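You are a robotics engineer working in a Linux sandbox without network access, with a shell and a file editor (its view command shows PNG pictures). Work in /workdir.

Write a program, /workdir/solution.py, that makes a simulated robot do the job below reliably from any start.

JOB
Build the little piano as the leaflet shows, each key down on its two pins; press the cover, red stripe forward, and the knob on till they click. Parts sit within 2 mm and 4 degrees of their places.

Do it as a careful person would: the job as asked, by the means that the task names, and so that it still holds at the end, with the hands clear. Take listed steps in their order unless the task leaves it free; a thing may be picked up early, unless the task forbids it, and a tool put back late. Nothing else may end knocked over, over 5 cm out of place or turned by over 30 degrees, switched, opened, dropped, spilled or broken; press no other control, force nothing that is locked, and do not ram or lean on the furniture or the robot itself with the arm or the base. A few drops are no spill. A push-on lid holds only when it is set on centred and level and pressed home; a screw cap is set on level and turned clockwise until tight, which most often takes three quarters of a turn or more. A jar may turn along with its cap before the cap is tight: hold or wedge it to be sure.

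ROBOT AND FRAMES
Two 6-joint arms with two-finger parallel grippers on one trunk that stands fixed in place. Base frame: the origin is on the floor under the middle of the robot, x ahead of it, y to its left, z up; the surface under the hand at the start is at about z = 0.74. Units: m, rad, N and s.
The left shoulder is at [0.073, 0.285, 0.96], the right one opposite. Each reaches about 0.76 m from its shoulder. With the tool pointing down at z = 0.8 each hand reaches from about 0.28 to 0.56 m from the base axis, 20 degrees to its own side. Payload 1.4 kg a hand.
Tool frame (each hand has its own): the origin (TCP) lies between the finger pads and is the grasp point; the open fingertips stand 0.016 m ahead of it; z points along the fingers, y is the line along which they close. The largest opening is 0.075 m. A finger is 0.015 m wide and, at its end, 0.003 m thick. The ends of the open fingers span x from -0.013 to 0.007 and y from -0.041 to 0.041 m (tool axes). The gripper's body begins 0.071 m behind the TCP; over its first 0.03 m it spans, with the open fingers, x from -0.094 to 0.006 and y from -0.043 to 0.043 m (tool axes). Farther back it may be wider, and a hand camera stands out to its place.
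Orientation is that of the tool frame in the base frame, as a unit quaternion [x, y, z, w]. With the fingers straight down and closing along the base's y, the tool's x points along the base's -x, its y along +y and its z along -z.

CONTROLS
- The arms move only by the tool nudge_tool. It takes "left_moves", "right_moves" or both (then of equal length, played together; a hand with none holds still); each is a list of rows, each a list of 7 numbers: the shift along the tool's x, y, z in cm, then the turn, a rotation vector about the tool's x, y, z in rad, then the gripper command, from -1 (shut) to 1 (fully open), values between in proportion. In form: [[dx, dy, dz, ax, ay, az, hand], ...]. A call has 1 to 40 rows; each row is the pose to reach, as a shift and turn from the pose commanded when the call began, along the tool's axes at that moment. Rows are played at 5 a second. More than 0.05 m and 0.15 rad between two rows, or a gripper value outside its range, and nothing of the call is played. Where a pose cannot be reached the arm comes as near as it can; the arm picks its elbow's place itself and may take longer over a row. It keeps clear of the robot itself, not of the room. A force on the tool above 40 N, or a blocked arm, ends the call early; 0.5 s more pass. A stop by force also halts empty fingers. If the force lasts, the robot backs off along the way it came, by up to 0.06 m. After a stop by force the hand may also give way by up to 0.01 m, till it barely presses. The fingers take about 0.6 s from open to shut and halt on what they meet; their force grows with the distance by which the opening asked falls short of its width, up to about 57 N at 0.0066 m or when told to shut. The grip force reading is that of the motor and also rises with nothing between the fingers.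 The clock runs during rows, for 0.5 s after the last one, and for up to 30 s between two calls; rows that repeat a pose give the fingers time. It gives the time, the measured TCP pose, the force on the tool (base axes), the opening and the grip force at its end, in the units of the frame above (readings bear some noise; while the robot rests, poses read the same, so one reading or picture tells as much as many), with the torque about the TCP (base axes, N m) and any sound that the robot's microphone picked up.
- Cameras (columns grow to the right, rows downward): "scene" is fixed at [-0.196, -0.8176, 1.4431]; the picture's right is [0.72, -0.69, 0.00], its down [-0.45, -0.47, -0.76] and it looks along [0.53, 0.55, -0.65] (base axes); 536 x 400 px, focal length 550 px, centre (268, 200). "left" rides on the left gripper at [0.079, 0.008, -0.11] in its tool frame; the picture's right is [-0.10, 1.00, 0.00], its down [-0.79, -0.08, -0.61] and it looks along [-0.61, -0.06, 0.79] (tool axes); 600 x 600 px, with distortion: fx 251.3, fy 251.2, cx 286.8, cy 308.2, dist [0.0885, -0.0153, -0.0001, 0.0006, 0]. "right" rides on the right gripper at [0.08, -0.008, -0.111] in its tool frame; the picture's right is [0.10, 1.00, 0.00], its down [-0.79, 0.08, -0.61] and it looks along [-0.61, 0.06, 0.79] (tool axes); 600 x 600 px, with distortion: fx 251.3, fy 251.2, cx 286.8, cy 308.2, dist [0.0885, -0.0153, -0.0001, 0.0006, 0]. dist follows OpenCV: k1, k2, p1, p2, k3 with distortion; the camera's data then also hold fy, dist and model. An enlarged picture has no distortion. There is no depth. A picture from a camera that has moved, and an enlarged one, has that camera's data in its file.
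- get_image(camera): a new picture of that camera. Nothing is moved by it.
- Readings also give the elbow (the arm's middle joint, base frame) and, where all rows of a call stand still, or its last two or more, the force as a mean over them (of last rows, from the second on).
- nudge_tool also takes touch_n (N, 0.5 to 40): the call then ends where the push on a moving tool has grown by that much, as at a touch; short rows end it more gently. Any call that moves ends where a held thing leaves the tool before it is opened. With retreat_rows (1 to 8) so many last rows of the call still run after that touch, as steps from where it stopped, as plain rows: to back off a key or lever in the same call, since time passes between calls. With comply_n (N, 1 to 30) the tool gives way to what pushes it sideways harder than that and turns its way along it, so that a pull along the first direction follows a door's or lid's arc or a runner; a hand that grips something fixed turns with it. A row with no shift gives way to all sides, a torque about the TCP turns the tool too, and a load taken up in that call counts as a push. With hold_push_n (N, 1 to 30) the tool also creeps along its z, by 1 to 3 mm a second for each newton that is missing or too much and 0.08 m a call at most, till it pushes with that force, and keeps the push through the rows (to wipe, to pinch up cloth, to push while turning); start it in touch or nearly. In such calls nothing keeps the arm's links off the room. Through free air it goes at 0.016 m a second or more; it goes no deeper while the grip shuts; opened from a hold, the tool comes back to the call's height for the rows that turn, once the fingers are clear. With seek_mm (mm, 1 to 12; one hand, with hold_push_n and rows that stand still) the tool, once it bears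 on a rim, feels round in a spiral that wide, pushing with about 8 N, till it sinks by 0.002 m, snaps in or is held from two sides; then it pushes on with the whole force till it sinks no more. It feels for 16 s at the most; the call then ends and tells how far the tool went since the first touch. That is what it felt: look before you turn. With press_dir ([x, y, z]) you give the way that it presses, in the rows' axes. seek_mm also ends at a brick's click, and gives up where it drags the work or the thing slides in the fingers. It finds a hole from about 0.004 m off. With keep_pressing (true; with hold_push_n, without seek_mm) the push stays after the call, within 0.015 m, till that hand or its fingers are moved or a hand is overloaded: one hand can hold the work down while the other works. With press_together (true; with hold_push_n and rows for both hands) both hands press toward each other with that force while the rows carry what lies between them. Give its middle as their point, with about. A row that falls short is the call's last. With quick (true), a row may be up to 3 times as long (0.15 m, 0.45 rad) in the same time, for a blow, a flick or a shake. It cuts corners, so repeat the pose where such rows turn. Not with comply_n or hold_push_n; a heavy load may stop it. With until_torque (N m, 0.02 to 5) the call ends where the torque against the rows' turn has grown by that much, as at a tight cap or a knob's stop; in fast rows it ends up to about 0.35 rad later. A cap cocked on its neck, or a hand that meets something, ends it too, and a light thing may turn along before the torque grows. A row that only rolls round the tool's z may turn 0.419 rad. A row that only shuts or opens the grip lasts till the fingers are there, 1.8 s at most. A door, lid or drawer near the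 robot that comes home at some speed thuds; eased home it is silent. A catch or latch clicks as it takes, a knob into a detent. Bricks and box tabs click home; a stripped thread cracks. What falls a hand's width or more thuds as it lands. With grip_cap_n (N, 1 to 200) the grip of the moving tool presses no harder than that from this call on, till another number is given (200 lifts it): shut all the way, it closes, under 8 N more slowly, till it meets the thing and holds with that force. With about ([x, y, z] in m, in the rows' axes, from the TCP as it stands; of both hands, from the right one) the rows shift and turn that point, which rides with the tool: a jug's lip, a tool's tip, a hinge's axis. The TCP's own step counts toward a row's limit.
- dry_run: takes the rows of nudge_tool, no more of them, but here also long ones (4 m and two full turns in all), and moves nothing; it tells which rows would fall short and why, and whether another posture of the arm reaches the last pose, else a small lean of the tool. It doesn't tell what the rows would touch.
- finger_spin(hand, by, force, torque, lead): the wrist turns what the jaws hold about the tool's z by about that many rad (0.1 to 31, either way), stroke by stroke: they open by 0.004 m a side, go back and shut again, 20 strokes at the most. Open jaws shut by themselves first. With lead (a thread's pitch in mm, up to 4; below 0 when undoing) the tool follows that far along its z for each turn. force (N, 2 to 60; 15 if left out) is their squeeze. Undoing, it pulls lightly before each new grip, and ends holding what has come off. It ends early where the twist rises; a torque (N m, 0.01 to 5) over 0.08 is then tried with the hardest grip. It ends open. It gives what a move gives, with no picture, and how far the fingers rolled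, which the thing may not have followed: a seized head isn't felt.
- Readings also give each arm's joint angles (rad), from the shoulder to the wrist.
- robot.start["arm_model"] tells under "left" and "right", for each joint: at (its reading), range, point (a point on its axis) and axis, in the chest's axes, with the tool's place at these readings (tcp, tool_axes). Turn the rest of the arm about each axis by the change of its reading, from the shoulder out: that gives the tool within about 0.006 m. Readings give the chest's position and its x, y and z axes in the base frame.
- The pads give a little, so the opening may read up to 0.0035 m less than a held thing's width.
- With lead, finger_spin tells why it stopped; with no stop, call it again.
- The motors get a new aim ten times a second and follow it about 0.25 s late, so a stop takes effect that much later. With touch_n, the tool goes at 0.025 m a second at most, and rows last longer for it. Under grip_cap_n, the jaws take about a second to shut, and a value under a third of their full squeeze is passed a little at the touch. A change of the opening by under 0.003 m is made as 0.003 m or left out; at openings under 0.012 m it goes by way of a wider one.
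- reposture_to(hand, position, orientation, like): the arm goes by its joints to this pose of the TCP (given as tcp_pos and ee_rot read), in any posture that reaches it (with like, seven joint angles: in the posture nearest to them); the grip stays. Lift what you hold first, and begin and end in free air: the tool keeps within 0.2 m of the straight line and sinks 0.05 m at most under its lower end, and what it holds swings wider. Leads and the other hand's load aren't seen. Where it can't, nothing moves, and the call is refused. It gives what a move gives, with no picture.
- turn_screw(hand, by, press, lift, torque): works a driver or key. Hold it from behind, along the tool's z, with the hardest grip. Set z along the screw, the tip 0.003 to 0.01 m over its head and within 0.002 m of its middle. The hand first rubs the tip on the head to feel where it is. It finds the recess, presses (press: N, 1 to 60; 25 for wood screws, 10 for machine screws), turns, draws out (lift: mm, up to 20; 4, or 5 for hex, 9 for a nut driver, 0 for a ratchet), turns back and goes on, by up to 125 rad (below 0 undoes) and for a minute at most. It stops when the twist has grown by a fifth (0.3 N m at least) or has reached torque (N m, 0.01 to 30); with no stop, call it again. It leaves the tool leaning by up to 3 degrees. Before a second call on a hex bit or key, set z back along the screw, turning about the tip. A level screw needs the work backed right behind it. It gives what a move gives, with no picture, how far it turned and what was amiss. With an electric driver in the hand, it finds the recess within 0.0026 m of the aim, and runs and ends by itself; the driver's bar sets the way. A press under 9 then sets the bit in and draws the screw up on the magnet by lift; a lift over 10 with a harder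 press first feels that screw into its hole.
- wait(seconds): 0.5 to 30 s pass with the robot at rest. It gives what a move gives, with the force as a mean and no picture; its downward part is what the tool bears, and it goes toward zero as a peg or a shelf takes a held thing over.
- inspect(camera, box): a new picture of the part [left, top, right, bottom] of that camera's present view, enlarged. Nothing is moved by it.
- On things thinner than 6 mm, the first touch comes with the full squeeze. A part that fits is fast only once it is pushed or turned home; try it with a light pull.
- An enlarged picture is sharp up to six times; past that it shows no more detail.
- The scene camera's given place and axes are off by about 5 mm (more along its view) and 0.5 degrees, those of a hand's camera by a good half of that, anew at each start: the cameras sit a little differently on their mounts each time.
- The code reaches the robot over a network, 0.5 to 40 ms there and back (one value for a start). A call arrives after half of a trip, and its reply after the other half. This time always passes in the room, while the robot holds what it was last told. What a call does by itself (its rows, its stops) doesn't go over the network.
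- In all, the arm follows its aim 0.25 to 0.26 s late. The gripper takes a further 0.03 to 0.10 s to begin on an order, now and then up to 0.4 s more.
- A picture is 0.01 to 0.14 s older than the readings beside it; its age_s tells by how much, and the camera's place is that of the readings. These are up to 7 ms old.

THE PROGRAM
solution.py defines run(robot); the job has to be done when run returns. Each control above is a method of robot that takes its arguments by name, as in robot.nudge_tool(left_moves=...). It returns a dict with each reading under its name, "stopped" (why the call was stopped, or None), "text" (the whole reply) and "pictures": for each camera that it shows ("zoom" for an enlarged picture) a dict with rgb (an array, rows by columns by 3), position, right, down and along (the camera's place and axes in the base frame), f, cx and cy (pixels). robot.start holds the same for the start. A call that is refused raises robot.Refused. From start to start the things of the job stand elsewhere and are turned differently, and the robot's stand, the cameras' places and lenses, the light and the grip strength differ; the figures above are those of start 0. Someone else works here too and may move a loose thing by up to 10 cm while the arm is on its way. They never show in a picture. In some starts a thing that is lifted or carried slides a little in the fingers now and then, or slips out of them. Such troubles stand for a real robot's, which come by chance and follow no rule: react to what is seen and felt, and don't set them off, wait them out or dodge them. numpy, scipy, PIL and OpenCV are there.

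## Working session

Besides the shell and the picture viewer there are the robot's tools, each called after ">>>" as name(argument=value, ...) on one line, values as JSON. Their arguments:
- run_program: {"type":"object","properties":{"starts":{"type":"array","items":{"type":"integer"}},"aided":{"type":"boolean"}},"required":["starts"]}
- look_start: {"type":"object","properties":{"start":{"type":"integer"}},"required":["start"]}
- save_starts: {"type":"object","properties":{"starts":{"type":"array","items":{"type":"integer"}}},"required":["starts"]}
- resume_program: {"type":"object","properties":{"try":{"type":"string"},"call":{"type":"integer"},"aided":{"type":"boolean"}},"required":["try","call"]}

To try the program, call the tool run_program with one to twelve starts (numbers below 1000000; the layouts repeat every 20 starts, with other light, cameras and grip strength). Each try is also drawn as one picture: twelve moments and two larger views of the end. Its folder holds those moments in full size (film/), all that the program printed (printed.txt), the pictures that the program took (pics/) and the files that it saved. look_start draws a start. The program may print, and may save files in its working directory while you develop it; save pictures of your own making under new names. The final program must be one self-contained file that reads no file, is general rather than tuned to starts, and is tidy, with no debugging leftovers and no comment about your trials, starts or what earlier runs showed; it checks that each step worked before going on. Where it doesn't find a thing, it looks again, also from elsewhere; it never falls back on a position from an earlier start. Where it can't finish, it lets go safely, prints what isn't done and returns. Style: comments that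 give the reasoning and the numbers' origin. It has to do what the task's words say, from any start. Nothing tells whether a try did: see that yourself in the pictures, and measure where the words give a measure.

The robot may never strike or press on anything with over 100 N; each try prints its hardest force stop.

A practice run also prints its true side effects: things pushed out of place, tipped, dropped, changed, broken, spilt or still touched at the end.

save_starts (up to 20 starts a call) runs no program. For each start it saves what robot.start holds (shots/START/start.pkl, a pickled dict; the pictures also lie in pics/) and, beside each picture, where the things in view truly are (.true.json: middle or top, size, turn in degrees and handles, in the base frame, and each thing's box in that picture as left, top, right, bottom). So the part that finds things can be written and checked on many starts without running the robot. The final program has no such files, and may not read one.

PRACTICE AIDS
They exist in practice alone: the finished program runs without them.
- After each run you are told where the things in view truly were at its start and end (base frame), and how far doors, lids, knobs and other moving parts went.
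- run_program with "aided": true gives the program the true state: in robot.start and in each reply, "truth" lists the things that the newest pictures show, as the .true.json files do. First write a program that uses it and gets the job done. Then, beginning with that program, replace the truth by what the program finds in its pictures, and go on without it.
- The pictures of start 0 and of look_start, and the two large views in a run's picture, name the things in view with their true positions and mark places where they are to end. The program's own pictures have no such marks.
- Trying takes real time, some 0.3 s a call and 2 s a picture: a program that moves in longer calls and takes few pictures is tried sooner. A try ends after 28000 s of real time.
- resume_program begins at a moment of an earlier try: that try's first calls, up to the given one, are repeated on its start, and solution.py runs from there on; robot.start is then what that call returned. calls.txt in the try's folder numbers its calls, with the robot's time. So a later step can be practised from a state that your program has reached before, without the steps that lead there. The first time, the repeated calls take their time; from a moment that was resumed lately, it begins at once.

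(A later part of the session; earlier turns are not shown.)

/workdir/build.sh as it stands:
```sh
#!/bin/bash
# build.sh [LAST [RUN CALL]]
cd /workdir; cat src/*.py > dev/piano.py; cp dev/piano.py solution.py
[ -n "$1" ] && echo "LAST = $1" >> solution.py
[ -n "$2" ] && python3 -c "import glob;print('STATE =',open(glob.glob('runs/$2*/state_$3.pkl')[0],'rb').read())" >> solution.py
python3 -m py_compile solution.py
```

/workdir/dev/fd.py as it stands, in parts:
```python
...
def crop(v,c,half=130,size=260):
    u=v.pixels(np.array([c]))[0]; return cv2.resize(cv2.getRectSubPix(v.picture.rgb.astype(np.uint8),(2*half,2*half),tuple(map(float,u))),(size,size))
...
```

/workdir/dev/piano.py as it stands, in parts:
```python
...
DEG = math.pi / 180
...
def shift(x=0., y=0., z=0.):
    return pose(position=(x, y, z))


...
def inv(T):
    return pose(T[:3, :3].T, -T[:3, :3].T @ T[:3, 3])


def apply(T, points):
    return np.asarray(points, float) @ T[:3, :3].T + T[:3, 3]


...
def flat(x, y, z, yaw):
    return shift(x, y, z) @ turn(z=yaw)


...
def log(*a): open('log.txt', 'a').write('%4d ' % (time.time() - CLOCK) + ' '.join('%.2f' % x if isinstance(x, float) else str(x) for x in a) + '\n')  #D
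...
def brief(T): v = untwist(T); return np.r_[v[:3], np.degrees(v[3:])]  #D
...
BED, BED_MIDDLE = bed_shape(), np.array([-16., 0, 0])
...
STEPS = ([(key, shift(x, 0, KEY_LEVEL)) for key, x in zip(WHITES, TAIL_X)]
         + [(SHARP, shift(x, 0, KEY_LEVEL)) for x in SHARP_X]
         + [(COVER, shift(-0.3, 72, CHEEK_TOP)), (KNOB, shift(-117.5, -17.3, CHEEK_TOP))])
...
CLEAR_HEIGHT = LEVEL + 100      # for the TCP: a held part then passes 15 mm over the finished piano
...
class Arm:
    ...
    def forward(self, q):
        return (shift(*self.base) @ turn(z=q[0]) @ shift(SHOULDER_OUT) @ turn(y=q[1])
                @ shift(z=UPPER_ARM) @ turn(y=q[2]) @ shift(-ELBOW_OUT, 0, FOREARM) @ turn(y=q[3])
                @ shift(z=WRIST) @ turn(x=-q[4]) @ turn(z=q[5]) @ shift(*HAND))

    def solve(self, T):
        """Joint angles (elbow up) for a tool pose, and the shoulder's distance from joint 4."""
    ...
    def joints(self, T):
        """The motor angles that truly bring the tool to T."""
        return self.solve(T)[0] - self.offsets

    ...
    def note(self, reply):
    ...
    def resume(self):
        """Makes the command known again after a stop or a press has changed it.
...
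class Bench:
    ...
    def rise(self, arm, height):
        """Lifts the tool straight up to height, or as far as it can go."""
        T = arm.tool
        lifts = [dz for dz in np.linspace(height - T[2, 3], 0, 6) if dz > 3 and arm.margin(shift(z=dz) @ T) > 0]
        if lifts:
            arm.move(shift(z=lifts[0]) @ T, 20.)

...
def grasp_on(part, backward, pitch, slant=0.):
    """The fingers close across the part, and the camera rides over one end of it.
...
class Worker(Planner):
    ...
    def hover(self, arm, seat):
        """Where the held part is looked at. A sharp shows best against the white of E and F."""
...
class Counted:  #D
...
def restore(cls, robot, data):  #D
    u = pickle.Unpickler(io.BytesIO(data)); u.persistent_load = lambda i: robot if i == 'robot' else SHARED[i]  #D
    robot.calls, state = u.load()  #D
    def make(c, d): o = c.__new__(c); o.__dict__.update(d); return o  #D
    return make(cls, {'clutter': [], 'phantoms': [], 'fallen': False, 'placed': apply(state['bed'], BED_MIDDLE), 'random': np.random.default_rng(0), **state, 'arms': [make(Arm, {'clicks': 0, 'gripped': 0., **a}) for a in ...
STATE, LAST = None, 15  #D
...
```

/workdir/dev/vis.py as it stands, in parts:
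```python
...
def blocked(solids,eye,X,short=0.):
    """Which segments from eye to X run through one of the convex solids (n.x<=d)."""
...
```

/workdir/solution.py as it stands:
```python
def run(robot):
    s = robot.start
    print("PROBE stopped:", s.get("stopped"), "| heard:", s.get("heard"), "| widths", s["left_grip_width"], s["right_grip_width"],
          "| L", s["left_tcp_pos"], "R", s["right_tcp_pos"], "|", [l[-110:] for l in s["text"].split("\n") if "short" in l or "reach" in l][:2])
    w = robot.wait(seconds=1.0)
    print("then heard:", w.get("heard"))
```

>>> resume_program(try="076_start254566", call=402)

```text
start 254566: the program ran to its end; ended at 625 s after 1 calls; force stops 0; side effects: kbd key b is still touched; picture: runs/082_start254566/film.png
truly, at the start (base frame, m): key bed middle [0.335, 0.064, 0.765], turned -84.0 degrees; c note key middle [0.274, 0.35, 0.752], turned -4.0 degrees; sharp key middle [0.385, -0.138, 0.758], turned 73.0 degrees; d note key middle [0.482, 0.34, 0.752], turned -2.0 degrees; sharp key middle [0.362, -0.194, 0.758], turned -91.0 degrees; e note key middle [0.222, 0.352, 0.752], turned -2.0 degrees; f note key middle [0.394, 0.427, 0.753], turned -3.0 degrees; sharp key middle [0.381, -0.245, 0.758], turned -92.0 degrees; g note key middle [0.326, 0.347, 0.752], turned -3.0 degrees; sharp key middle [0.362, -0.286, 0.758], turned -92.0 degrees; a note key middle [0.43, 0.342, 0.752], turned -4.0 degrees; sharp key middle [0.362, -0.332, 0.758], turned -89.0 degrees; b note key middle [0.215, -0.22, 0.752], turned 179.0 degrees; top c note key middle [0.271, -0.272, 0.752], turned 180.0 degrees; key cover middle [0.475, -0.24, 0.754], turned -90.0 degrees; volume knob middle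 [0.474, 0.45, 0.753], turned 73.0 degrees
truly, at the end (base frame, m): key bed middle [0.278, 0.044, 0.765], turned -88.0 degrees; c note key middle [0.27, 0.11, 0.767], turned -88.0 degrees; sharp key middle [0.385, -0.138, 0.758], turned 73.0 degrees; d note key middle [0.27, 0.086, 0.767], turned -88.0 degrees; sharp key middle [0.362, -0.194, 0.758], turned -91.0 degrees; e note key middle [0.271, 0.063, 0.767], turned -88.0 degrees; f note key middle [0.272, 0.039, 0.767], turned -88.0 degrees; sharp key middle [0.381, -0.245, 0.758], turned -92.0 degrees; g note key middle [0.273, 0.016, 0.767], turned -88.0 degrees; sharp key middle [0.362, -0.286, 0.758], turned -92.0 degrees; a note key middle [0.274, -0.008, 0.767], turned -88.0 degrees; sharp key middle [0.362, -0.332, 0.758], turned -89.0 degrees; b note key middle [0.216, -0.22, 0.753], turned 179.0 degrees; top c note key middle [0.271, -0.272, 0.752], turned 180.0 degrees; key cover middle [0.475, -0.24, 0.754], turned -90.0 degrees; volume knob middle [0.479, 0.448, 0.753], turned 73.0 degrees
PROBE stopped: stopped in row 3 (right hand): the held thing left the tool; the commanded pose is now the measured one | heard: None | widths 0.0 0.0116 | L [0.2501, 0.4335, 0.9809] R [0.2117, -0.2313, 0.7656] | []
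then heard: None
```

>>> resume_program(try="076_start265917", call=771)

```text
start 265917: the program ran to its end; ended at 1244 s after 1 calls; force stops 0; side effects: kbd cover is still touched; picture: runs/083_start265917/film.png
truly, at the start (base frame, m): key bed middle [0.362, -0.031, 0.765], turned 84.0 degrees; c note key middle [0.363, 0.244, 0.752], turned -4.0 degrees; sharp key middle [0.463, -0.248, 0.758], turned -88.0 degrees; d note key middle [0.571, 0.232, 0.752], turned -2.0 degrees; sharp key middle [0.463, -0.294, 0.758], turned -91.0 degrees; e note key middle [0.311, 0.247, 0.752], turned -2.0 degrees; f note key middle [0.467, 0.238, 0.752], turned -1.0 degrees; sharp key middle [0.463, -0.34, 0.758], turned -90.0 degrees; g note key middle [0.417, 0.23, 0.752], turned 170.0 degrees; sharp key middle [0.463, -0.386, 0.758], turned -92.0 degrees; a note key middle [0.519, 0.235, 0.752], turned -4.0 degrees; sharp key middle [0.463, -0.432, 0.758], turned -89.0 degrees; b note key middle [0.315, -0.32, 0.752], turned 179.0 degrees; top c note key middle [0.367, -0.32, 0.752], turned -179.0 degrees; key cover middle [0.575, -0.34, 0.754], turned -90.0 degrees; volume knob middle [0.448, 0.364, 0.753], turned -93.0 degrees
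truly, at the end (base frame, m): key bed middle [0.371, -0.022, 0.765], turned -91.0 degrees; c note key middle [0.366, 0.044, 0.767], turned -91.0 degrees; sharp key middle [0.391, 0.006, 0.773], turned -91.0 degrees; d note key middle [0.366, 0.02, 0.767], turned -91.0 degrees; sharp key middle [0.391, 0.034, 0.773], turned -91.0 degrees; e note key middle [0.365, -0.003, 0.767], turned -91.0 degrees; f note key middle [0.365, -0.027, 0.767], turned -91.0 degrees; sharp key middle [0.39, -0.035, 0.773], turned -91.0 degrees; g note key middle [0.365, -0.05, 0.767], turned -91.0 degrees; sharp key middle [0.389, -0.062, 0.773], turned -91.0 degrees; a note key middle [0.365, -0.074, 0.767], turned -91.0 degrees; sharp key middle [0.389, -0.089, 0.773], turned -91.0 degrees; b note key middle [0.364, -0.097, 0.767], turned -91.0 degrees; top c note key middle [0.364, -0.121, 0.767], turned -91.0 degrees; key cover middle [0.575, -0.34, 0.754], turned -90.0 degrees; volume knob middle [0.457, 0.379, 0.753], turned -94.0 degrees
PROBE stopped: stopped in row 4 (right hand): the held thing left the tool; the commanded pose is now the measured one | heard: None | widths 0.0 0.0406 | L [0.2668, 0.427, 0.982] R [0.5731, -0.3605, 0.7644] | []
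then heard: None
```

>>> resume_program(try="076_start186754", call=327)

```text
start 186754: the program ran to its end; ended at 545 s after 1 calls; force stops 0; side effects: none; picture: runs/084_start186754/film.png
truly, at the start (base frame, m): key bed middle [0.31, 0.018, 0.765], turned -169.0 degrees; c note key middle [0.27, 0.288, 0.752], turned -1.0 degrees; sharp key middle [0.363, -0.198, 0.758], turned -88.0 degrees; d note key middle [0.478, 0.288, 0.752], turned 1.0 degrees; sharp key middle [0.363, -0.244, 0.758], turned -91.0 degrees; e note key middle [0.218, 0.288, 0.752], turned 1.0 degrees; f note key middle [0.374, 0.288, 0.752], turned 2.0 degrees; sharp key middle [0.363, -0.29, 0.758], turned -90.0 degrees; g note key middle [0.322, 0.288, 0.752], turned 0.0 degrees; sharp key middle [0.363, -0.336, 0.758], turned -92.0 degrees; a note key middle [0.426, 0.288, 0.752], turned -1.0 degrees; sharp key middle [0.338, -0.383, 0.758], turned 83.0 degrees; b note key middle [0.215, -0.27, 0.752], turned 179.0 degrees; top c note key middle [0.267, -0.27, 0.752], turned -179.0 degrees; key cover middle [0.475, -0.29, 0.754], turned -90.0 degrees; volume knob middle [0.348, 0.413, 0.753], turned -90.0 degrees
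truly, at the end (base frame, m): key bed middle [0.306, 0.002, 0.765], turned -90.0 degrees; c note key middle [0.3, 0.069, 0.767], turned -90.0 degrees; sharp key middle [0.363, -0.198, 0.758], turned -88.0 degrees; d note key middle [0.3, 0.045, 0.767], turned -90.0 degrees; sharp key middle [0.363, -0.244, 0.758], turned -91.0 degrees; e note key middle [0.3, 0.022, 0.767], turned -90.0 degrees; f note key middle [0.299, -0.002, 0.767], turned -90.0 degrees; sharp key middle [0.363, -0.29, 0.758], turned -90.0 degrees; g note key middle [0.299, -0.025, 0.767], turned -90.0 degrees; sharp key middle [0.363, -0.336, 0.758], turned -92.0 degrees; a note key middle [0.299, -0.049, 0.767], turned -90.0 degrees; sharp key middle [0.338, -0.383, 0.758], turned 83.0 degrees; b note key middle [0.215, -0.27, 0.752], turned 179.0 degrees; top c note key middle [0.267, -0.27, 0.752], turned -179.0 degrees; key cover middle [0.475, -0.29, 0.754], turned -90.0 degrees; volume knob middle [0.348, 0.413, 0.753], turned -90.0 degrees
PROBE stopped: None | heard: None | widths 0.0 0.075 | L [0.269, 0.4251, 0.9765] R [0.2126, -0.2851, 0.8246] | ["ed as far as the arm can: row 18 (row 18: the arm would meet the robot's body; short by 0.005 m and 0.052 rad)"]
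then heard: None
```

>>> resume_program(try="075_start52781", call=164)

```text
start 52781: the program ran to its end; ended at 197 s after 1 calls; force stops 0; side effects: none; picture: runs/085_start52781/film.png
truly, at the start (base frame, m): key bed middle [0.304, -0.035, 0.765], turned 81.0 degrees; c note key middle [0.27, 0.238, 0.752], turned -1.0 degrees; sharp key middle [0.362, -0.248, 0.758], turned -88.0 degrees; d note key middle [0.478, 0.238, 0.752], turned 1.0 degrees; sharp key middle [0.362, -0.294, 0.758], turned -91.0 degrees; e note key middle [0.218, 0.238, 0.752], turned 1.0 degrees; f note key middle [0.374, 0.238, 0.752], turned 2.0 degrees; sharp key middle [0.363, -0.34, 0.758], turned -90.0 degrees; g note key middle [0.323, 0.248, 0.752], turned -3.0 degrees; sharp key middle [0.362, -0.386, 0.758], turned -92.0 degrees; a note key middle [0.426, 0.238, 0.752], turned -1.0 degrees; sharp key middle [0.294, -0.426, 0.758], turned 91.0 degrees; b note key middle [0.215, -0.32, 0.752], turned 179.0 degrees; top c note key middle [0.267, -0.32, 0.752], turned -179.0 degrees; key cover middle [0.475, -0.34, 0.754], turned -90.0 degrees; volume knob middle [0.348, 0.363, 0.753], turned -90.0 degrees
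truly, at the end (base frame, m): key bed middle [0.298, -0.036, 0.765], turned -26.0 degrees; c note key middle [0.27, 0.238, 0.752], turned -1.0 degrees; sharp key middle [0.362, -0.248, 0.758], turned -88.0 degrees; d note key middle [0.478, 0.238, 0.752], turned 1.0 degrees; sharp key middle [0.362, -0.294, 0.758], turned -91.0 degrees; e note key middle [0.218, 0.238, 0.752], turned 1.0 degrees; f note key middle [0.374, 0.238, 0.752], turned 2.0 degrees; sharp key middle [0.363, -0.34, 0.758], turned -90.0 degrees; g note key middle [0.323, 0.248, 0.752], turned -3.0 degrees; sharp key middle [0.362, -0.386, 0.758], turned -92.0 degrees; a note key middle [0.426, 0.238, 0.752], turned -1.0 degrees; sharp key middle [0.294, -0.426, 0.758], turned 91.0 degrees; b note key middle [0.215, -0.32, 0.752], turned 179.0 degrees; top c note key middle [0.267, -0.32, 0.752], turned -179.0 degrees; key cover middle [0.475, -0.34, 0.754], turned -90.0 degrees; volume knob middle [0.348, 0.363, 0.753], turned -90.0 degrees
PROBE stopped: None | heard: None | widths 0.0629 0.075 | L [0.2095, 0.0205, 0.8201] R [0.2433, -0.4244, 0.9805] | ["ched as far as the arm can: row 4 (row 4: the arm would meet the robot's body; short by 0.006 m and 0.017 rad)"]
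then heard: None
```

>>> resume_program(try="075_start142210", call=168)

```text
start 142210: the program ran to its end; ended at 249 s after 1 calls; force stops 0; side effects: kbd key d is still touched; picture: runs/086_start142210/film.png
truly, at the start (base frame, m): key bed middle [0.467, -0.033, 0.765], turned 1.0 degrees; c note key middle [0.37, 0.238, 0.752], turned -1.0 degrees; sharp key middle [0.474, -0.256, 0.758], turned -89.0 degrees; d note key middle [0.578, 0.238, 0.752], turned 1.0 degrees; sharp key middle [0.472, -0.302, 0.758], turned -92.0 degrees; e note key middle [0.318, 0.238, 0.752], turned 1.0 degrees; f note key middle [0.474, 0.238, 0.752], turned 2.0 degrees; sharp key middle [0.471, -0.348, 0.758], turned -91.0 degrees; g note key middle [0.422, 0.238, 0.752], turned 0.0 degrees; sharp key middle [0.468, -0.409, 0.758], turned 88.0 degrees; a note key middle [0.526, 0.238, 0.752], turned -1.0 degrees; sharp key middle [0.469, -0.44, 0.758], turned -90.0 degrees; b note key middle [0.324, -0.324, 0.752], turned 178.0 degrees; top c note key middle [0.376, -0.325, 0.752], turned 180.0 degrees; key cover middle [0.584, -0.35, 0.754], turned -91.0 degrees; volume knob middle [0.527, 0.367, 0.753], turned 24.0 degrees
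truly, at the end (base frame, m): key bed middle [0.377, -0.023, 0.765], turned -92.0 degrees; c note key middle [0.374, 0.044, 0.767], turned -92.0 degrees; sharp key middle [0.474, -0.256, 0.758], turned -89.0 degrees; d note key middle [0.498, 0.013, 0.842], turned -90.0 degrees; sharp key middle [0.472, -0.302, 0.758], turned -92.0 degrees; e note key middle [0.32, 0.243, 0.752], turned 1.0 degrees; f note key middle [0.476, 0.242, 0.752], turned 2.0 degrees; sharp key middle [0.471, -0.348, 0.758], turned -91.0 degrees; g note key middle [0.424, 0.243, 0.752], turned 0.0 degrees; sharp key middle [0.468, -0.409, 0.758], turned 88.0 degrees; a note key middle [0.528, 0.242, 0.752], turned -1.0 degrees; sharp key middle [0.469, -0.44, 0.758], turned -90.0 degrees; b note key middle [0.324, -0.324, 0.752], turned 178.0 degrees; top c note key middle [0.376, -0.325, 0.752], turned 180.0 degrees; key cover middle [0.584, -0.35, 0.754], turned -91.0 degrees; volume knob middle [0.529, 0.371, 0.753], turned 24.0 degrees
PROBE stopped: stopped in row 19 (left hand): the arm was blocked; the commanded pose is now the measured one | heard: None | widths 0.0121 0.0589 | L [0.4949, 0.0127, 0.8667] R [0.2521, -0.4311, 0.9797] | []
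then heard: None
```

>>> resume_program(try="076_start221398", call=384)

```text
start 221398: the program ran to its end; ended at 621 s after 1 calls; force stops 0; side effects: none; picture: runs/087_start221398/film.png
truly, at the start (base frame, m): key bed middle [0.374, 0.025, 0.765], turned -1.0 degrees; c note key middle [0.264, 0.35, 0.752], turned -3.0 degrees; sharp key middle [0.363, -0.148, 0.758], turned -88.0 degrees; d note key middle [0.471, 0.341, 0.752], turned -1.0 degrees; sharp key middle [0.363, -0.194, 0.758], turned -91.0 degrees; e note key middle [0.212, 0.352, 0.752], turned -1.0 degrees; f note key middle [0.367, 0.345, 0.752], turned 0.0 degrees; sharp key middle [0.363, -0.24, 0.758], turned -90.0 degrees; g note key middle [0.315, 0.348, 0.752], turned -2.0 degrees; sharp key middle [0.363, -0.286, 0.758], turned -92.0 degrees; a note key middle [0.419, 0.343, 0.752], turned -3.0 degrees; sharp key middle [0.363, -0.332, 0.758], turned -89.0 degrees; b note key middle [0.215, -0.22, 0.752], turned 179.0 degrees; top c note key middle [0.267, -0.22, 0.752], turned -179.0 degrees; key cover middle [0.475, -0.24, 0.754], turned -90.0 degrees; volume knob middle [0.452, 0.471, 0.753], turned 95.0 degrees
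truly, at the end (base frame, m): key bed middle [0.283, 0.039, 0.765], turned -86.0 degrees; c note key middle [0.273, 0.105, 0.767], turned -86.0 degrees; sharp key middle [0.354, -0.166, 0.758], turned -87.0 degrees; d note key middle [0.274, 0.081, 0.767], turned -86.0 degrees; sharp key middle [0.355, -0.211, 0.758], turned -89.0 degrees; e note key middle [0.276, 0.058, 0.767], turned -86.0 degrees; f note key middle [0.278, 0.034, 0.767], turned -86.0 degrees; sharp key middle [0.356, -0.257, 0.758], turned -89.0 degrees; g note key middle [0.279, 0.011, 0.767], turned -86.0 degrees; sharp key middle [0.357, -0.303, 0.758], turned -91.0 degrees; a note key middle [0.281, -0.013, 0.767], turned -86.0 degrees; sharp key middle [0.358, -0.349, 0.758], turned -88.0 degrees; b note key middle [0.208, -0.24, 0.752], turned -180.0 degrees; top c note key middle [0.26, -0.239, 0.752], turned -178.0 degrees; key cover middle [0.468, -0.254, 0.754], turned -88.0 degrees; volume knob middle [0.452, 0.471, 0.753], turned 95.0 degrees
PROBE stopped: None | heard: None | widths 0.0 0.0319 | L [0.267, 0.4337, 0.9819] R [0.2063, -0.2542, 0.7953] | ["ched as far as the arm can: row 4 (row 4: the arm would meet the robot's body; short by 0.004 m and 0.017 rad)"]
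then heard: None
```

```bash
cd /workdir; cp /tmp/final_075.py solution.py; ls runs/086_start142210 runs/086_start142210/film; sed -n 150,180p runs/075_start142210/calls.txt | paste - - -; ls runs/075_start142210/pics | grep png | sed -n 60,90p | tr '\n' ' '
```

```text
runs/086_start142210:
calls.txt
film
film.png
printed.txt
solution.py

runs/086_start142210/film:
00_0s.png
01_22s.png
02_41s.png
03_53s.png
04_71s.png
05_89s.png
06_109s.png
07_133s.png
08_158s.png
09_181s.png
10_218s.png
11_249s.png
150 212.9 s nudge_tool	151 213.8 s nudge_tool	152 217.7 s nudge_tool
153 220.5 s nudge_tool	154 222.4 s nudge_tool	155 223.3 s nudge_tool
156 228.1 s nudge_tool	157 229.6 s nudge_tool	158 229.6 s get_image
159 229.6 s inspect	160 233.6 s nudge_tool	161 233.6 s get_image
162 233.7 s inspect	163 235.8 s nudge_tool	164 237.4 s nudge_tool
165 238.9 s nudge_tool	166 241.2 s nudge_tool	167 243.1 s nudge_tool
168 247.9 s nudge_tool	169 248.7 s reposture_to	170 249.4 s reposture_to
171 249.4 s get_image	172 249.4 s inspect	173 255.1 s nudge_tool
174 255.1 s get_image	175 259.1 s nudge_tool	176 262.0 s nudge_tool
177 263.5 s nudge_tool	178 266.1 s nudge_tool	179 267.6 s nudge_tool
180 269.1 s nudge_tool		
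094_zoom.png 095_zoom.png 096_zoom.png 099_right.png 100_zoom.png 101_zoom.png 102_zoom.png 103_zoom.png 104_zoom.png 105_zoom.png 106_zoom.png 107_zoom.png 108_zoom.png 109_zoom.png 110_zoom.png 114_left.png 117_left.png 120_right.png 123_right.png 127_right.png 144_right.png 149_left.png 150_zoom.png 152_left.png 153_zoom.png 160_left.png 161_zoom.png 164_left.png 165_zoom.png 170_left.png 171_zoom.png 
```

View /workdir/runs/086_start142210/film.png

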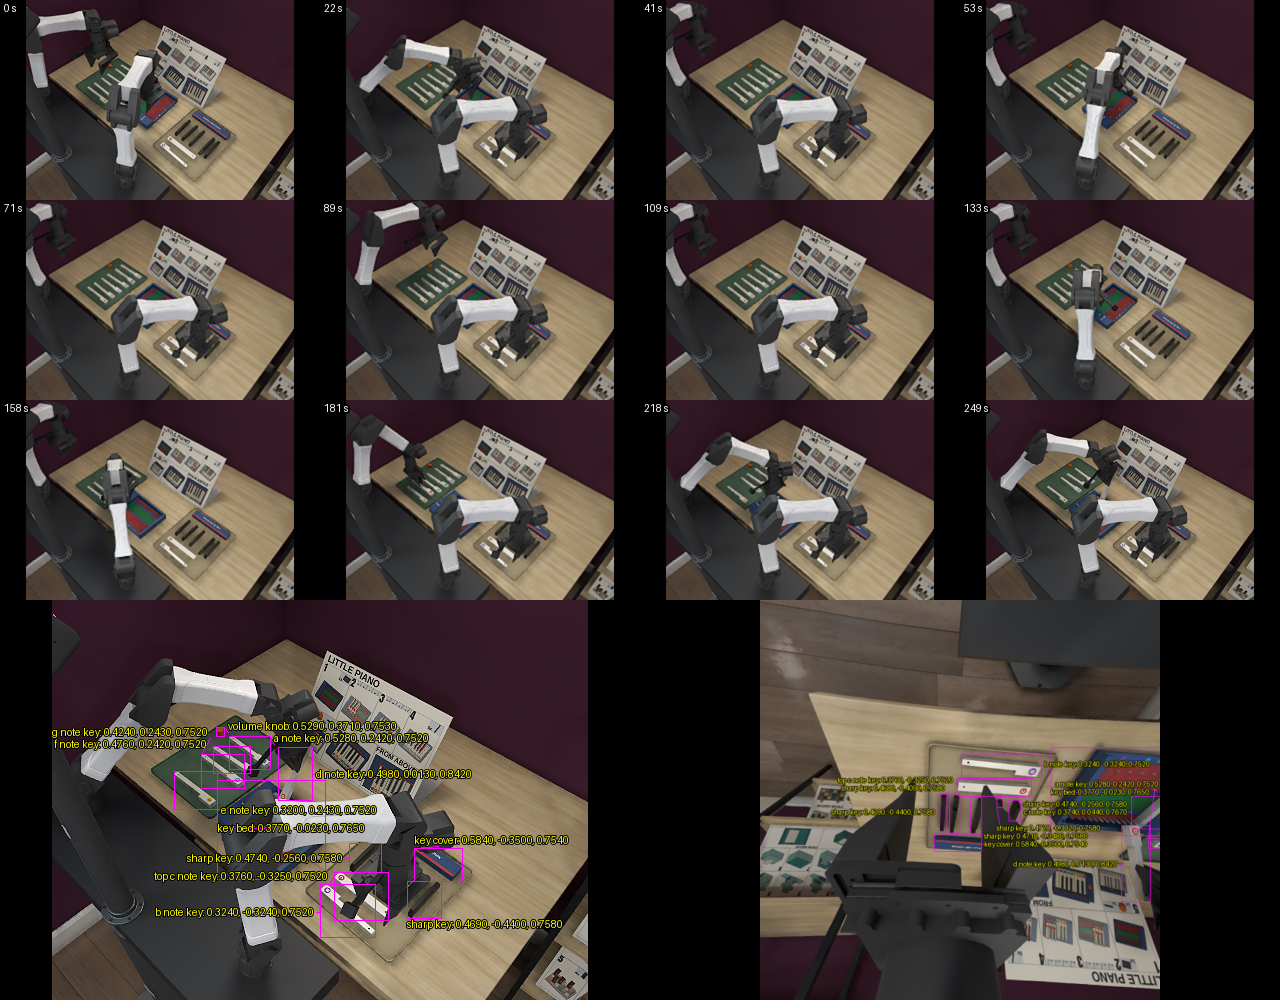

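```bash
cd /workdir; cat > solution.py <<'EOF'
def run(robot):
    print(robot.start["text"][:1800])
    for _ in range(2):
        w = robot.wait(seconds=2.0)
        print({k: w[k] for k in ("left_tcp_pos", "left_joint angles", "left_wrist_force")})
    robot.get_image(camera="left"); robot.get_image(camera="scene")
EOF
```

```text
(no output)
```

>>> resume_program(try="075_start142210", call=168)

```text
start 142210: the program ran to its end; ended at 253 s after 4 calls; force stops 0; side effects: kbd key d is still touched; picture: runs/088_start142210/film.png
truly, at the start (base frame, m): key bed middle [0.467, -0.033, 0.765], turned 1.0 degrees; c note key middle [0.37, 0.238, 0.752], turned -1.0 degrees; sharp key middle [0.474, -0.256, 0.758], turned -89.0 degrees; d note key middle [0.578, 0.238, 0.752], turned 1.0 degrees; sharp key middle [0.472, -0.302, 0.758], turned -92.0 degrees; e note key middle [0.318, 0.238, 0.752], turned 1.0 degrees; f note key middle [0.474, 0.238, 0.752], turned 2.0 degrees; sharp key middle [0.471, -0.348, 0.758], turned -91.0 degrees; g note key middle [0.422, 0.238, 0.752], turned 0.0 degrees; sharp key middle [0.468, -0.409, 0.758], turned 88.0 degrees; a note key middle [0.526, 0.238, 0.752], turned -1.0 degrees; sharp key middle [0.469, -0.44, 0.758], turned -90.0 degrees; b note key middle [0.324, -0.324, 0.752], turned 178.0 degrees; top c note key middle [0.376, -0.325, 0.752], turned 180.0 degrees; key cover middle [0.584, -0.35, 0.754], turned -91.0 degrees; volume knob middle [0.527, 0.367, 0.753], turned 24.0 degrees
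truly, at the end (base frame, m): key bed middle [0.377, -0.023, 0.765], turned -92.0 degrees; c note key middle [0.374, 0.044, 0.767], turned -92.0 degrees; sharp key middle [0.474, -0.256, 0.758], turned -89.0 degrees; d note key middle [0.497, 0.013, 0.842], turned -90.0 degrees; sharp key middle [0.472, -0.302, 0.758], turned -92.0 degrees; e note key middle [0.32, 0.243, 0.752], turned 1.0 degrees; f note key middle [0.476, 0.242, 0.752], turned 2.0 degrees; sharp key middle [0.471, -0.348, 0.758], turned -91.0 degrees; g note key middle [0.424, 0.243, 0.752], turned 0.0 degrees; sharp key middle [0.468, -0.409, 0.758], turned 88.0 degrees; a note key middle [0.528, 0.242, 0.752], turned -1.0 degrees; sharp key middle [0.469, -0.44, 0.758], turned -90.0 degrees; b note key middle [0.324, -0.324, 0.752], turned 178.0 degrees; top c note key middle [0.376, -0.325, 0.752], turned 180.0 degrees; key cover middle [0.584, -0.35, 0.754], turned -91.0 degrees; volume knob middle [0.529, 0.371, 0.753], turned 24.0 degrees
t: 247.9
left_tcp_pos: [0.4949, 0.0127, 0.8667]
left_ee_rot: [-0.026, 0.978, -0.024, 0.204]
left_wrist_force: [0.8, -0.9, 1.0]
left_moment: [0.02, 0.0, 0.02]
left_grip_width: 0.0121
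left_grip_force: 58.7
left_joint angles: [0.599, 0.845, 0.0, 1.084, 0.845, 1.768, 0.616]
left_elbow: [0.24, 0.1768, 1.1351]
right_tcp_pos: [0.2521, -0.4311, 0.9797]
right_ee_rot: [0.009, 1.0, -0.003, -0.024]
right_wrist_force: [0.3, 0.0, -0.9]
right_moment: [-0.01, -0.01, 0.01]
right_grip_width: 0.0589
right_grip_force: 0.1
right_joint angles: [-0.492, 0.03, 0.0, 1.806, 1.346, 1.599, -0.475]
right_elbow: [0.0839, -0.313, 1.2239]
left joints allow a turn about the tool's z of: [2.793, -1.396]
chest position: [0.0001, -0.0001, 0.9597]
chest axes: [[1.0, -0.0001, 0.0], [0.0001, 1.0, 0.0], [0.0, 0.0, 1.0]]
stops so far: 1
stopped in row 19 (left hand): the arm was blocked; the commanded pose is now the measured one
{'left_tcp_pos': [0.4963, 0.0133, 0.8671], 'left_joint angles': [0.597, 0.845, 0.0, 1.084, 0.843, 1.772, 0.616], 'left_wrist_force': [0.9, 0.4, 0.4]}
{'left_tcp_pos': [0.4963, 0.0133, 0.8671], 'left_joint angles': [0.597, 0.845, 0.0, 1.084, 0.843, 1.772, 0.614], 'left_wrist_force': [1.1, 0.5, 0.6]}
```

>>> resume_program(try="075_start142210", call=167)

```text
start 142210: the program ran to its end; ended at 248 s after 4 calls; force stops 0; side effects: kbd key d is still touched; picture: runs/089_start142210/film.png
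truly, at the start (base frame, m): key bed middle [0.467, -0.033, 0.765], turned 1.0 degrees; c note key middle [0.37, 0.238, 0.752], turned -1.0 degrees; sharp key middle [0.474, -0.256, 0.758], turned -89.0 degrees; d note key middle [0.578, 0.238, 0.752], turned 1.0 degrees; sharp key middle [0.472, -0.302, 0.758], turned -92.0 degrees; e note key middle [0.318, 0.238, 0.752], turned 1.0 degrees; f note key middle [0.474, 0.238, 0.752], turned 2.0 degrees; sharp key middle [0.471, -0.348, 0.758], turned -91.0 degrees; g note key middle [0.422, 0.238, 0.752], turned 0.0 degrees; sharp key middle [0.468, -0.409, 0.758], turned 88.0 degrees; a note key middle [0.526, 0.238, 0.752], turned -1.0 degrees; sharp key middle [0.469, -0.44, 0.758], turned -90.0 degrees; b note key middle [0.324, -0.324, 0.752], turned 178.0 degrees; top c note key middle [0.376, -0.325, 0.752], turned 180.0 degrees; key cover middle [0.584, -0.35, 0.754], turned -91.0 degrees; volume knob middle [0.527, 0.367, 0.753], turned 24.0 degrees
truly, at the end (base frame, m): key bed middle [0.378, -0.022, 0.765], turned -92.0 degrees; c note key middle [0.375, 0.044, 0.767], turned -92.0 degrees; sharp key middle [0.474, -0.256, 0.758], turned -89.0 degrees; d note key middle [0.573, 0.244, 0.807], turned 1.0 degrees; sharp key middle [0.472, -0.302, 0.758], turned -92.0 degrees; e note key middle [0.32, 0.243, 0.752], turned 1.0 degrees; f note key middle [0.476, 0.242, 0.752], turned 2.0 degrees; sharp key middle [0.471, -0.348, 0.758], turned -91.0 degrees; g note key middle [0.424, 0.243, 0.752], turned 0.0 degrees; sharp key middle [0.468, -0.409, 0.758], turned 88.0 degrees; a note key middle [0.528, 0.242, 0.752], turned -1.0 degrees; sharp key middle [0.469, -0.44, 0.758], turned -90.0 degrees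; b note key middle [0.324, -0.324, 0.752], turned 178.0 degrees; top c note key middle [0.376, -0.325, 0.752], turned 180.0 degrees; key cover middle [0.584, -0.35, 0.754], turned -91.0 degrees; volume knob middle [0.529, 0.371, 0.753], turned 24.0 degrees
t: 243.1
left_tcp_pos: [0.5717, 0.2513, 0.8276]
left_ee_rot: [0.719, -0.695, 0.0, -0.025]
left_wrist_force: [0.0, -0.6, -0.3]
left_moment: [0.01, -0.01, 0.0]
left_grip_width: 0.0121
left_grip_force: 58.7
left_joint angles: [0.021, 1.061, 0.0, 0.827, 1.218, 1.607, 1.625]
left_elbow: [0.31, 0.2948, 1.0891]
right_tcp_pos: [0.2522, -0.431, 0.9796]
right_ee_rot: [0.009, 1.0, -0.002, -0.023]
right_wrist_force: [0.8, -0.3, -0.8]
right_moment: [-0.02, -0.02, 0.0]
right_grip_width: 0.0589
right_grip_force: 0.1
right_joint angles: [-0.492, 0.03, 0.0, 1.806, 1.346, 1.597, -0.475]
right_elbow: [0.0849, -0.313, 1.2239]
left joints allow a turn about the tool's z of: [0.524, -0.349]
chest position: [0.0001, -0.0001, 0.9597]
chest axes: [[1.0, 0.0, 0.0], [0.0, 1.0, 0.0], [0.0, 0.0, 1.0]]
{'left_tcp_pos': [0.5719, 0.2512, 0.8281], 'left_joint angles': [0.021, 1.061, 0.0, 0.827, 1.218, 1.607, 1.625], 'left_wrist_force': [-0.2, 0.0, -0.4]}
{'left_tcp_pos': [0.5721, 0.2513, 0.8283], 'left_joint angles': [0.021, 1.059, 0.0, 0.827, 1.218, 1.607, 1.625], 'left_wrist_force': [0.6, 0.3, -1.3]}
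```

```bash
cd /workdir; cp /tmp/final_075.py solution.py; ls runs/088_start142210/pics runs/089_start142210/pics; python3 - <<'EOF'
from PIL import Image
import glob
a=[Image.open(f).convert('RGB') for f in sorted(glob.glob('/workdir/runs/088_start142210/pics/*.png'))]
b=[Image.open(f).convert('RGB') for f in sorted(glob.glob('/workdir/runs/089_start142210/pics/*.png'))]
print([x.size for x in a+b])
W=Image.new('RGB',(1500,1200))
W.paste(a[0],(0,0)); W.paste(a[1].crop((160,40,460,240)).resize((900,600),Image.LANCZOS),(600,0))
W.paste(b[0],(0,600)); W.paste(b[1].crop((160,40,460,240)).resize((900,600),Image.LANCZOS),(600,600))
W.save('/workdir/view/blocked.png')
EOF
```

```text
runs/088_start142210/pics:
203_left.json
203_left.png
204_scene.json
204_scene.png

runs/089_start142210/pics:
201_left.json
201_left.png
202_scene.json
202_scene.png
[(600, 600), (536, 400), (600, 600), (536, 400)]
```

View /workdir/view/blocked.png

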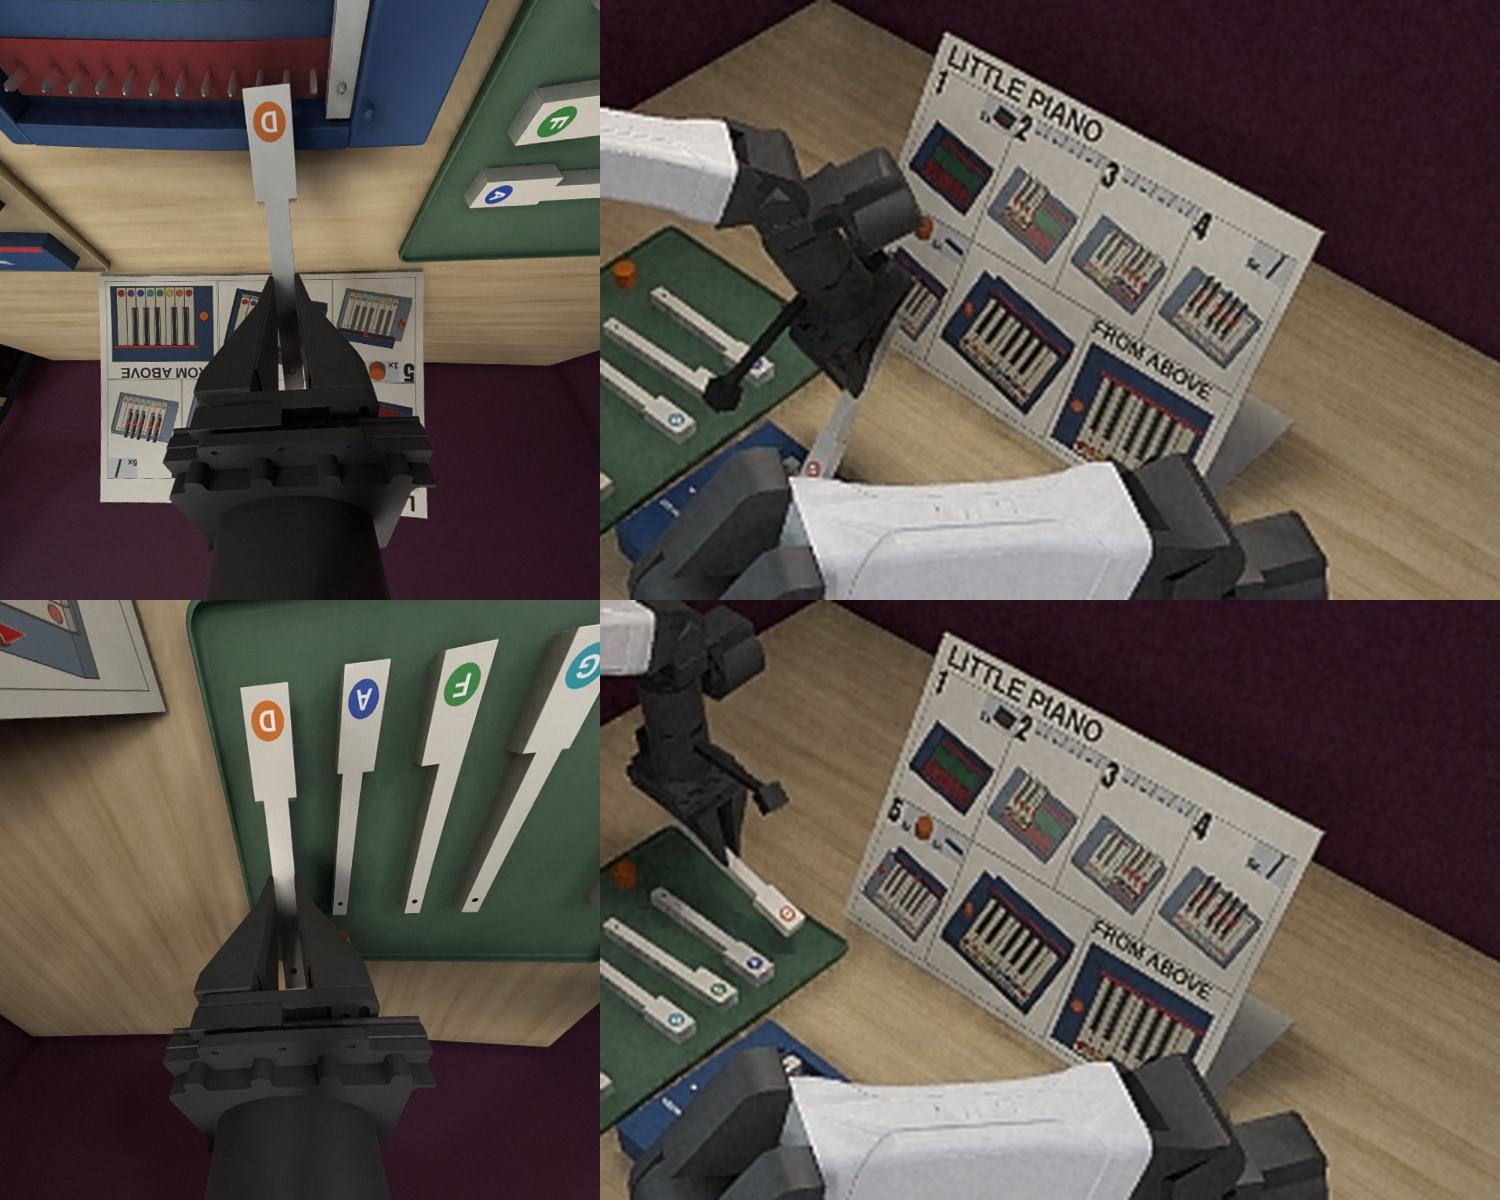

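```bash
cd /workdir; ./build.sh 2; cat >> solution.py <<'EOF'
_move = Arm.move
def move(self, T, step=40.):
    before = self.solve(self.command)[0]
    _move(self, T, step)
    if self.part: log('MOVE', self.side, before * 1e3, self.joints(T) * 1e3, self.q * 1e3, brief(T), brief(self.tool), self.offsets * 1e3)
Arm.move = move
EOF
```

```text
(no output)
```

>>> run_program(starts=[142210])

```text
start 142210: the program ran to its end; ended at 282 s after 185 calls; force stops 0; side effects: none; picture: runs/090_start142210/film.png
truly, at the start (base frame, m): key bed middle [0.467, -0.033, 0.765], turned 1.0 degrees; c note key middle [0.37, 0.238, 0.752], turned -1.0 degrees; sharp key middle [0.474, -0.256, 0.758], turned -89.0 degrees; d note key middle [0.578, 0.238, 0.752], turned 1.0 degrees; sharp key middle [0.472, -0.302, 0.758], turned -92.0 degrees; e note key middle [0.318, 0.238, 0.752], turned 1.0 degrees; f note key middle [0.474, 0.238, 0.752], turned 2.0 degrees; sharp key middle [0.471, -0.348, 0.758], turned -91.0 degrees; g note key middle [0.422, 0.238, 0.752], turned 0.0 degrees; sharp key middle [0.468, -0.409, 0.758], turned 88.0 degrees; a note key middle [0.526, 0.238, 0.752], turned -1.0 degrees; sharp key middle [0.469, -0.44, 0.758], turned -90.0 degrees; b note key middle [0.324, -0.324, 0.752], turned 178.0 degrees; top c note key middle [0.376, -0.325, 0.752], turned 180.0 degrees; key cover middle [0.584, -0.35, 0.754], turned -91.0 degrees; volume knob middle [0.527, 0.367, 0.753], turned 24.0 degrees
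truly, at the end (base frame, m): key bed middle [0.374, -0.004, 0.765], turned -89.0 degrees; c note key middle [0.367, 0.062, 0.767], turned -89.0 degrees; sharp key middle [0.474, -0.256, 0.758], turned -89.0 degrees; d note key middle [0.367, 0.039, 0.767], turned -89.0 degrees; sharp key middle [0.472, -0.302, 0.758], turned -92.0 degrees; e note key middle [0.319, 0.242, 0.752], turned 1.0 degrees; f note key middle [0.475, 0.242, 0.752], turned 2.0 degrees; sharp key middle [0.471, -0.348, 0.758], turned -91.0 degrees; g note key middle [0.423, 0.242, 0.752], turned 0.0 degrees; sharp key middle [0.468, -0.409, 0.758], turned 88.0 degrees; a note key middle [0.527, 0.241, 0.752], turned -1.0 degrees; sharp key middle [0.469, -0.44, 0.758], turned -90.0 degrees; b note key middle [0.324, -0.324, 0.752], turned 178.0 degrees; top c note key middle [0.376, -0.325, 0.752], turned 180.0 degrees; key cover middle [0.584, -0.35, 0.754], turned -91.0 degrees; volume knob middle [0.528, 0.37, 0.753], turned 24.0 degrees
built
```

```bash
cd /workdir; cp /tmp/final_075.py solution.py; grep -E 'MOVE|PLAY|pick|holes' runs/090_start142210/log.txt | cut -c1-330; echo; grep -l 'blocked' runs/*/log.txt | wc -l; grep -H 'blocked' runs/*/log.txt | cut -c1-220 | tail -30
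```

```text
 129 pick C left back0 pitch0 slant0 cost0.0 room 20.00
 135    at pick [-0.7  0.3 -0.6]
 138 MOVE left [  -32.4   375.2  2140.9   604.2    41.3 -1608.2] [  -27.    278.6  2063.6   811.7    33.6 -1598. ] [  -25.7   291.2  2085.8   793.7    30.4 -1597. ] [ 368.9  256.   844.  -126.2  127.7    0.1] [ 363.4  255.9  835.8  126.3 -127.7   -1. ] [ 23.1  -4.   11.  -23.6 -27.   35.1]
 140 MOVE left [  -27.    278.6  2063.6   811.7    33.6 -1598. ] [-580.4  745.6 1402.6 1016.7   23.4 -615.9] [-576.4  728.6 1418.5 1006.5   20.9 -628.5] [ 384.5   68.7  829.4    2.1 -179.6   -0. ] [384.8  69.4 832.3  -3.6 179.9  -0.7] [ 23.1  -4.   11.  -23.6 -27.   35.1]
 141   holes [-0.4  2.6 50.1  2.7  2.8 47.7]
 144   holes [ 0.3  0.4 26.  -0.4  0.4 26.1]
 147   holes [ 0.1  0.5 12.2  0.4  0.5 11.7]
 151 pick D left back0 pitch0 slant-6 cost0.3 room 20.00
 157    at pick [-1.6 -0.3 -0.9]
 160 MOVE left [  -30.8  1048.    969.2  1023.2    49.  -1616.4] [  -25.4  1014.4   853.1  1211.9    40.6 -1621.9] [  -24.2  1033.6   888.4  1187.2    40.9 -1622.7] [ 575.   257.2  844.  -125.5  123.7   -4.1] [ 569.4  257.8  825.5 -126.5  124.5   -2.2] [ 23.1  -4.   11.  -23.6 -27.   35.1]
 162 MOVE left [  -25.4  1014.4   853.1  1211.9    40.6 -1621.9] [-637.4  812.6 1310.7 1043.2   26.7 -668.9] [-633.5  848.1 1288.5 1059.8   28.4 -682.4] [ 382.8   40.5  822.9    1.8 -179.6   -0.4] [ 382.4   42.5  814.     3.3 -178.2   -2.1] [ 23.1  -4.   11.  -23.6 -27.   35.1]
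 163   holes [-3.  -1.5 34.2 -0.7 -1.4 38. ]
 166   holes [-0.9 -0.3 25.  -0.8 -0.3 24.7]
 175   holes [ 0.3  0.  24.8  0.2  0.  24.4]
 178   holes [-0.5 -0.1  0.6 -0.5 -0.1  0. ]

1
runs/031_start27/log.txt: 767 PLAY left stopped in row 12 (left hand): the arm was blocked; the commanded pose is now the measured one None 21.50 ['t: 905.6', "left joints allow a turn about the tool's z of: [0.698, -1.7
runs/031_start27/log.txt: 772 PLAY left stopped in row 13 (left hand): the arm was blocked; the commanded pose is now the measured one None 21.50 ['t: 909.3', "left joints allow a turn about the tool's z of: [2.269, -1.7
runs/031_start27/log.txt: 774 PLAY left stopped in row 7 (left hand): the arm was blocked; the commanded pose is now the measured one None 21.50 ['t: 911.9', "left joints allow a turn about the tool's z of: [2.269, -1.74
runs/031_start27/log.txt: 777 PLAY left stopped in row 9 (left hand): the arm was blocked; the commanded pose is now the measured one None 21.50 ['t: 914.9', "left joints allow a turn about the tool's z of: [2.269, -1.74
runs/031_start27/log.txt: 784 PLAY left stopped in row 5 (left hand): the arm was blocked; the commanded pose is now the measured one None 21.50 ['t: 918.5', "left joints allow a turn about the tool's z of: [2.269, -1.92
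runs/031_start27/log.txt: 786 PLAY left stopped in row 6 (left hand): the arm was blocked; the commanded pose is now the measured one None 21.50 ['t: 920.8', "left joints allow a turn about the tool's z of: [2.269, -1.92
runs/031_start27/log.txt: 789 PLAY left stopped in row 5 (left hand): the arm was blocked; the commanded pose is now the measured one None 21.50 ['t: 923.1', "left joints allow a turn about the tool's z of: [2.269, -1.92
runs/031_start27/log.txt: 791 PLAY left stopped in row 5 (left hand): the arm was blocked; the commanded pose is now the measured one None 21.50 ['t: 925.2', "left joints allow a turn about the tool's z of: [2.269, -1.92
```

```bash
cd /workdir; ls runs/090_start142210 | grep state; grep CHECK runs/090_start142210/log.txt; ./build.sh 2 090 150; cat >> solution.py <<'EOF'
def run(robot):
    robot = Counted(robot)
    w = restore(Builder, robot, STATE)
    w.arms[0].partner, w.arms[1].partner = w.arms[::-1]
    arm = w.arms[0]
    for a in w.arms:
        a.note(robot.start)
    arm.resume()
    part, seat = STEPS[1]
    arm.grip, arm.part, arm.gripped, arm.grasp = -1., part, 12., grasp_on(part, 0, 0.)
    w.bed = flat(378, -22, w.bed[2, 3], -92 * DEG) @ shift(*-BED_MIDDLE)
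    T = w.hover(arm, seat)
    start = arm.tool
    def report(tag):
        K = inv(w.bed) @ arm.tool @ inv(arm.grasp)
        print(tag, brief(arm.tool), 'front', apply(K, (0, -88, 0)).round(1), 'rear', apply(K, (0, 77, 0)).round(1), arm.reply['stopped'], arm.reply['left_wrist_force'])
    w.rise(arm, CLEAR_HEIGHT); report('risen')
    top = arm.forward(arm.solve(arm.command)[0] + arm.offsets)
    print('target', brief(T))
    arm.move(T); report('moved')
    play = arm.play
    for n in (3, 4, 5, 6, 7):
        w.rise(arm, CLEAR_HEIGHT + 50); arm.move(start); w.rise(arm, CLEAR_HEIGHT)
        arm.play = lambda path: play(path[:n])
        arm.move(T); report('part %d' % n)
        arm.play = play
EOF
python3 -m py_compile solution.py
```

```text
state_103.pkl
state_146.pkl
 111 CHECKPOINT 103 stock
 111 CHECKPOINT 103 C
 151 CHECKPOINT 146 DTraceback (most recent call last):
  File "<string>", line 1, in <module>
    import glob;print('STATE =',open(glob.glob('runs/090*/state_150.pkl')[0],'rb').read())
                                     ~~~~~~~~~~~~~~~~~~~~~~~~~~~~~~~~~~~~^^^
IndexError: list index out of range
```

```bash
cd /workdir; python3 - <<'EOF'
s=open('solution.py').read()
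i=s.rindex('def run(robot):')
open('dev/probe91.txt','w').write(s[i:])
EOF
./build.sh 2 090 146; cat dev/probe91.txt >> solution.py; python3 -m py_compile solution.py
```

```text
(no output)
```

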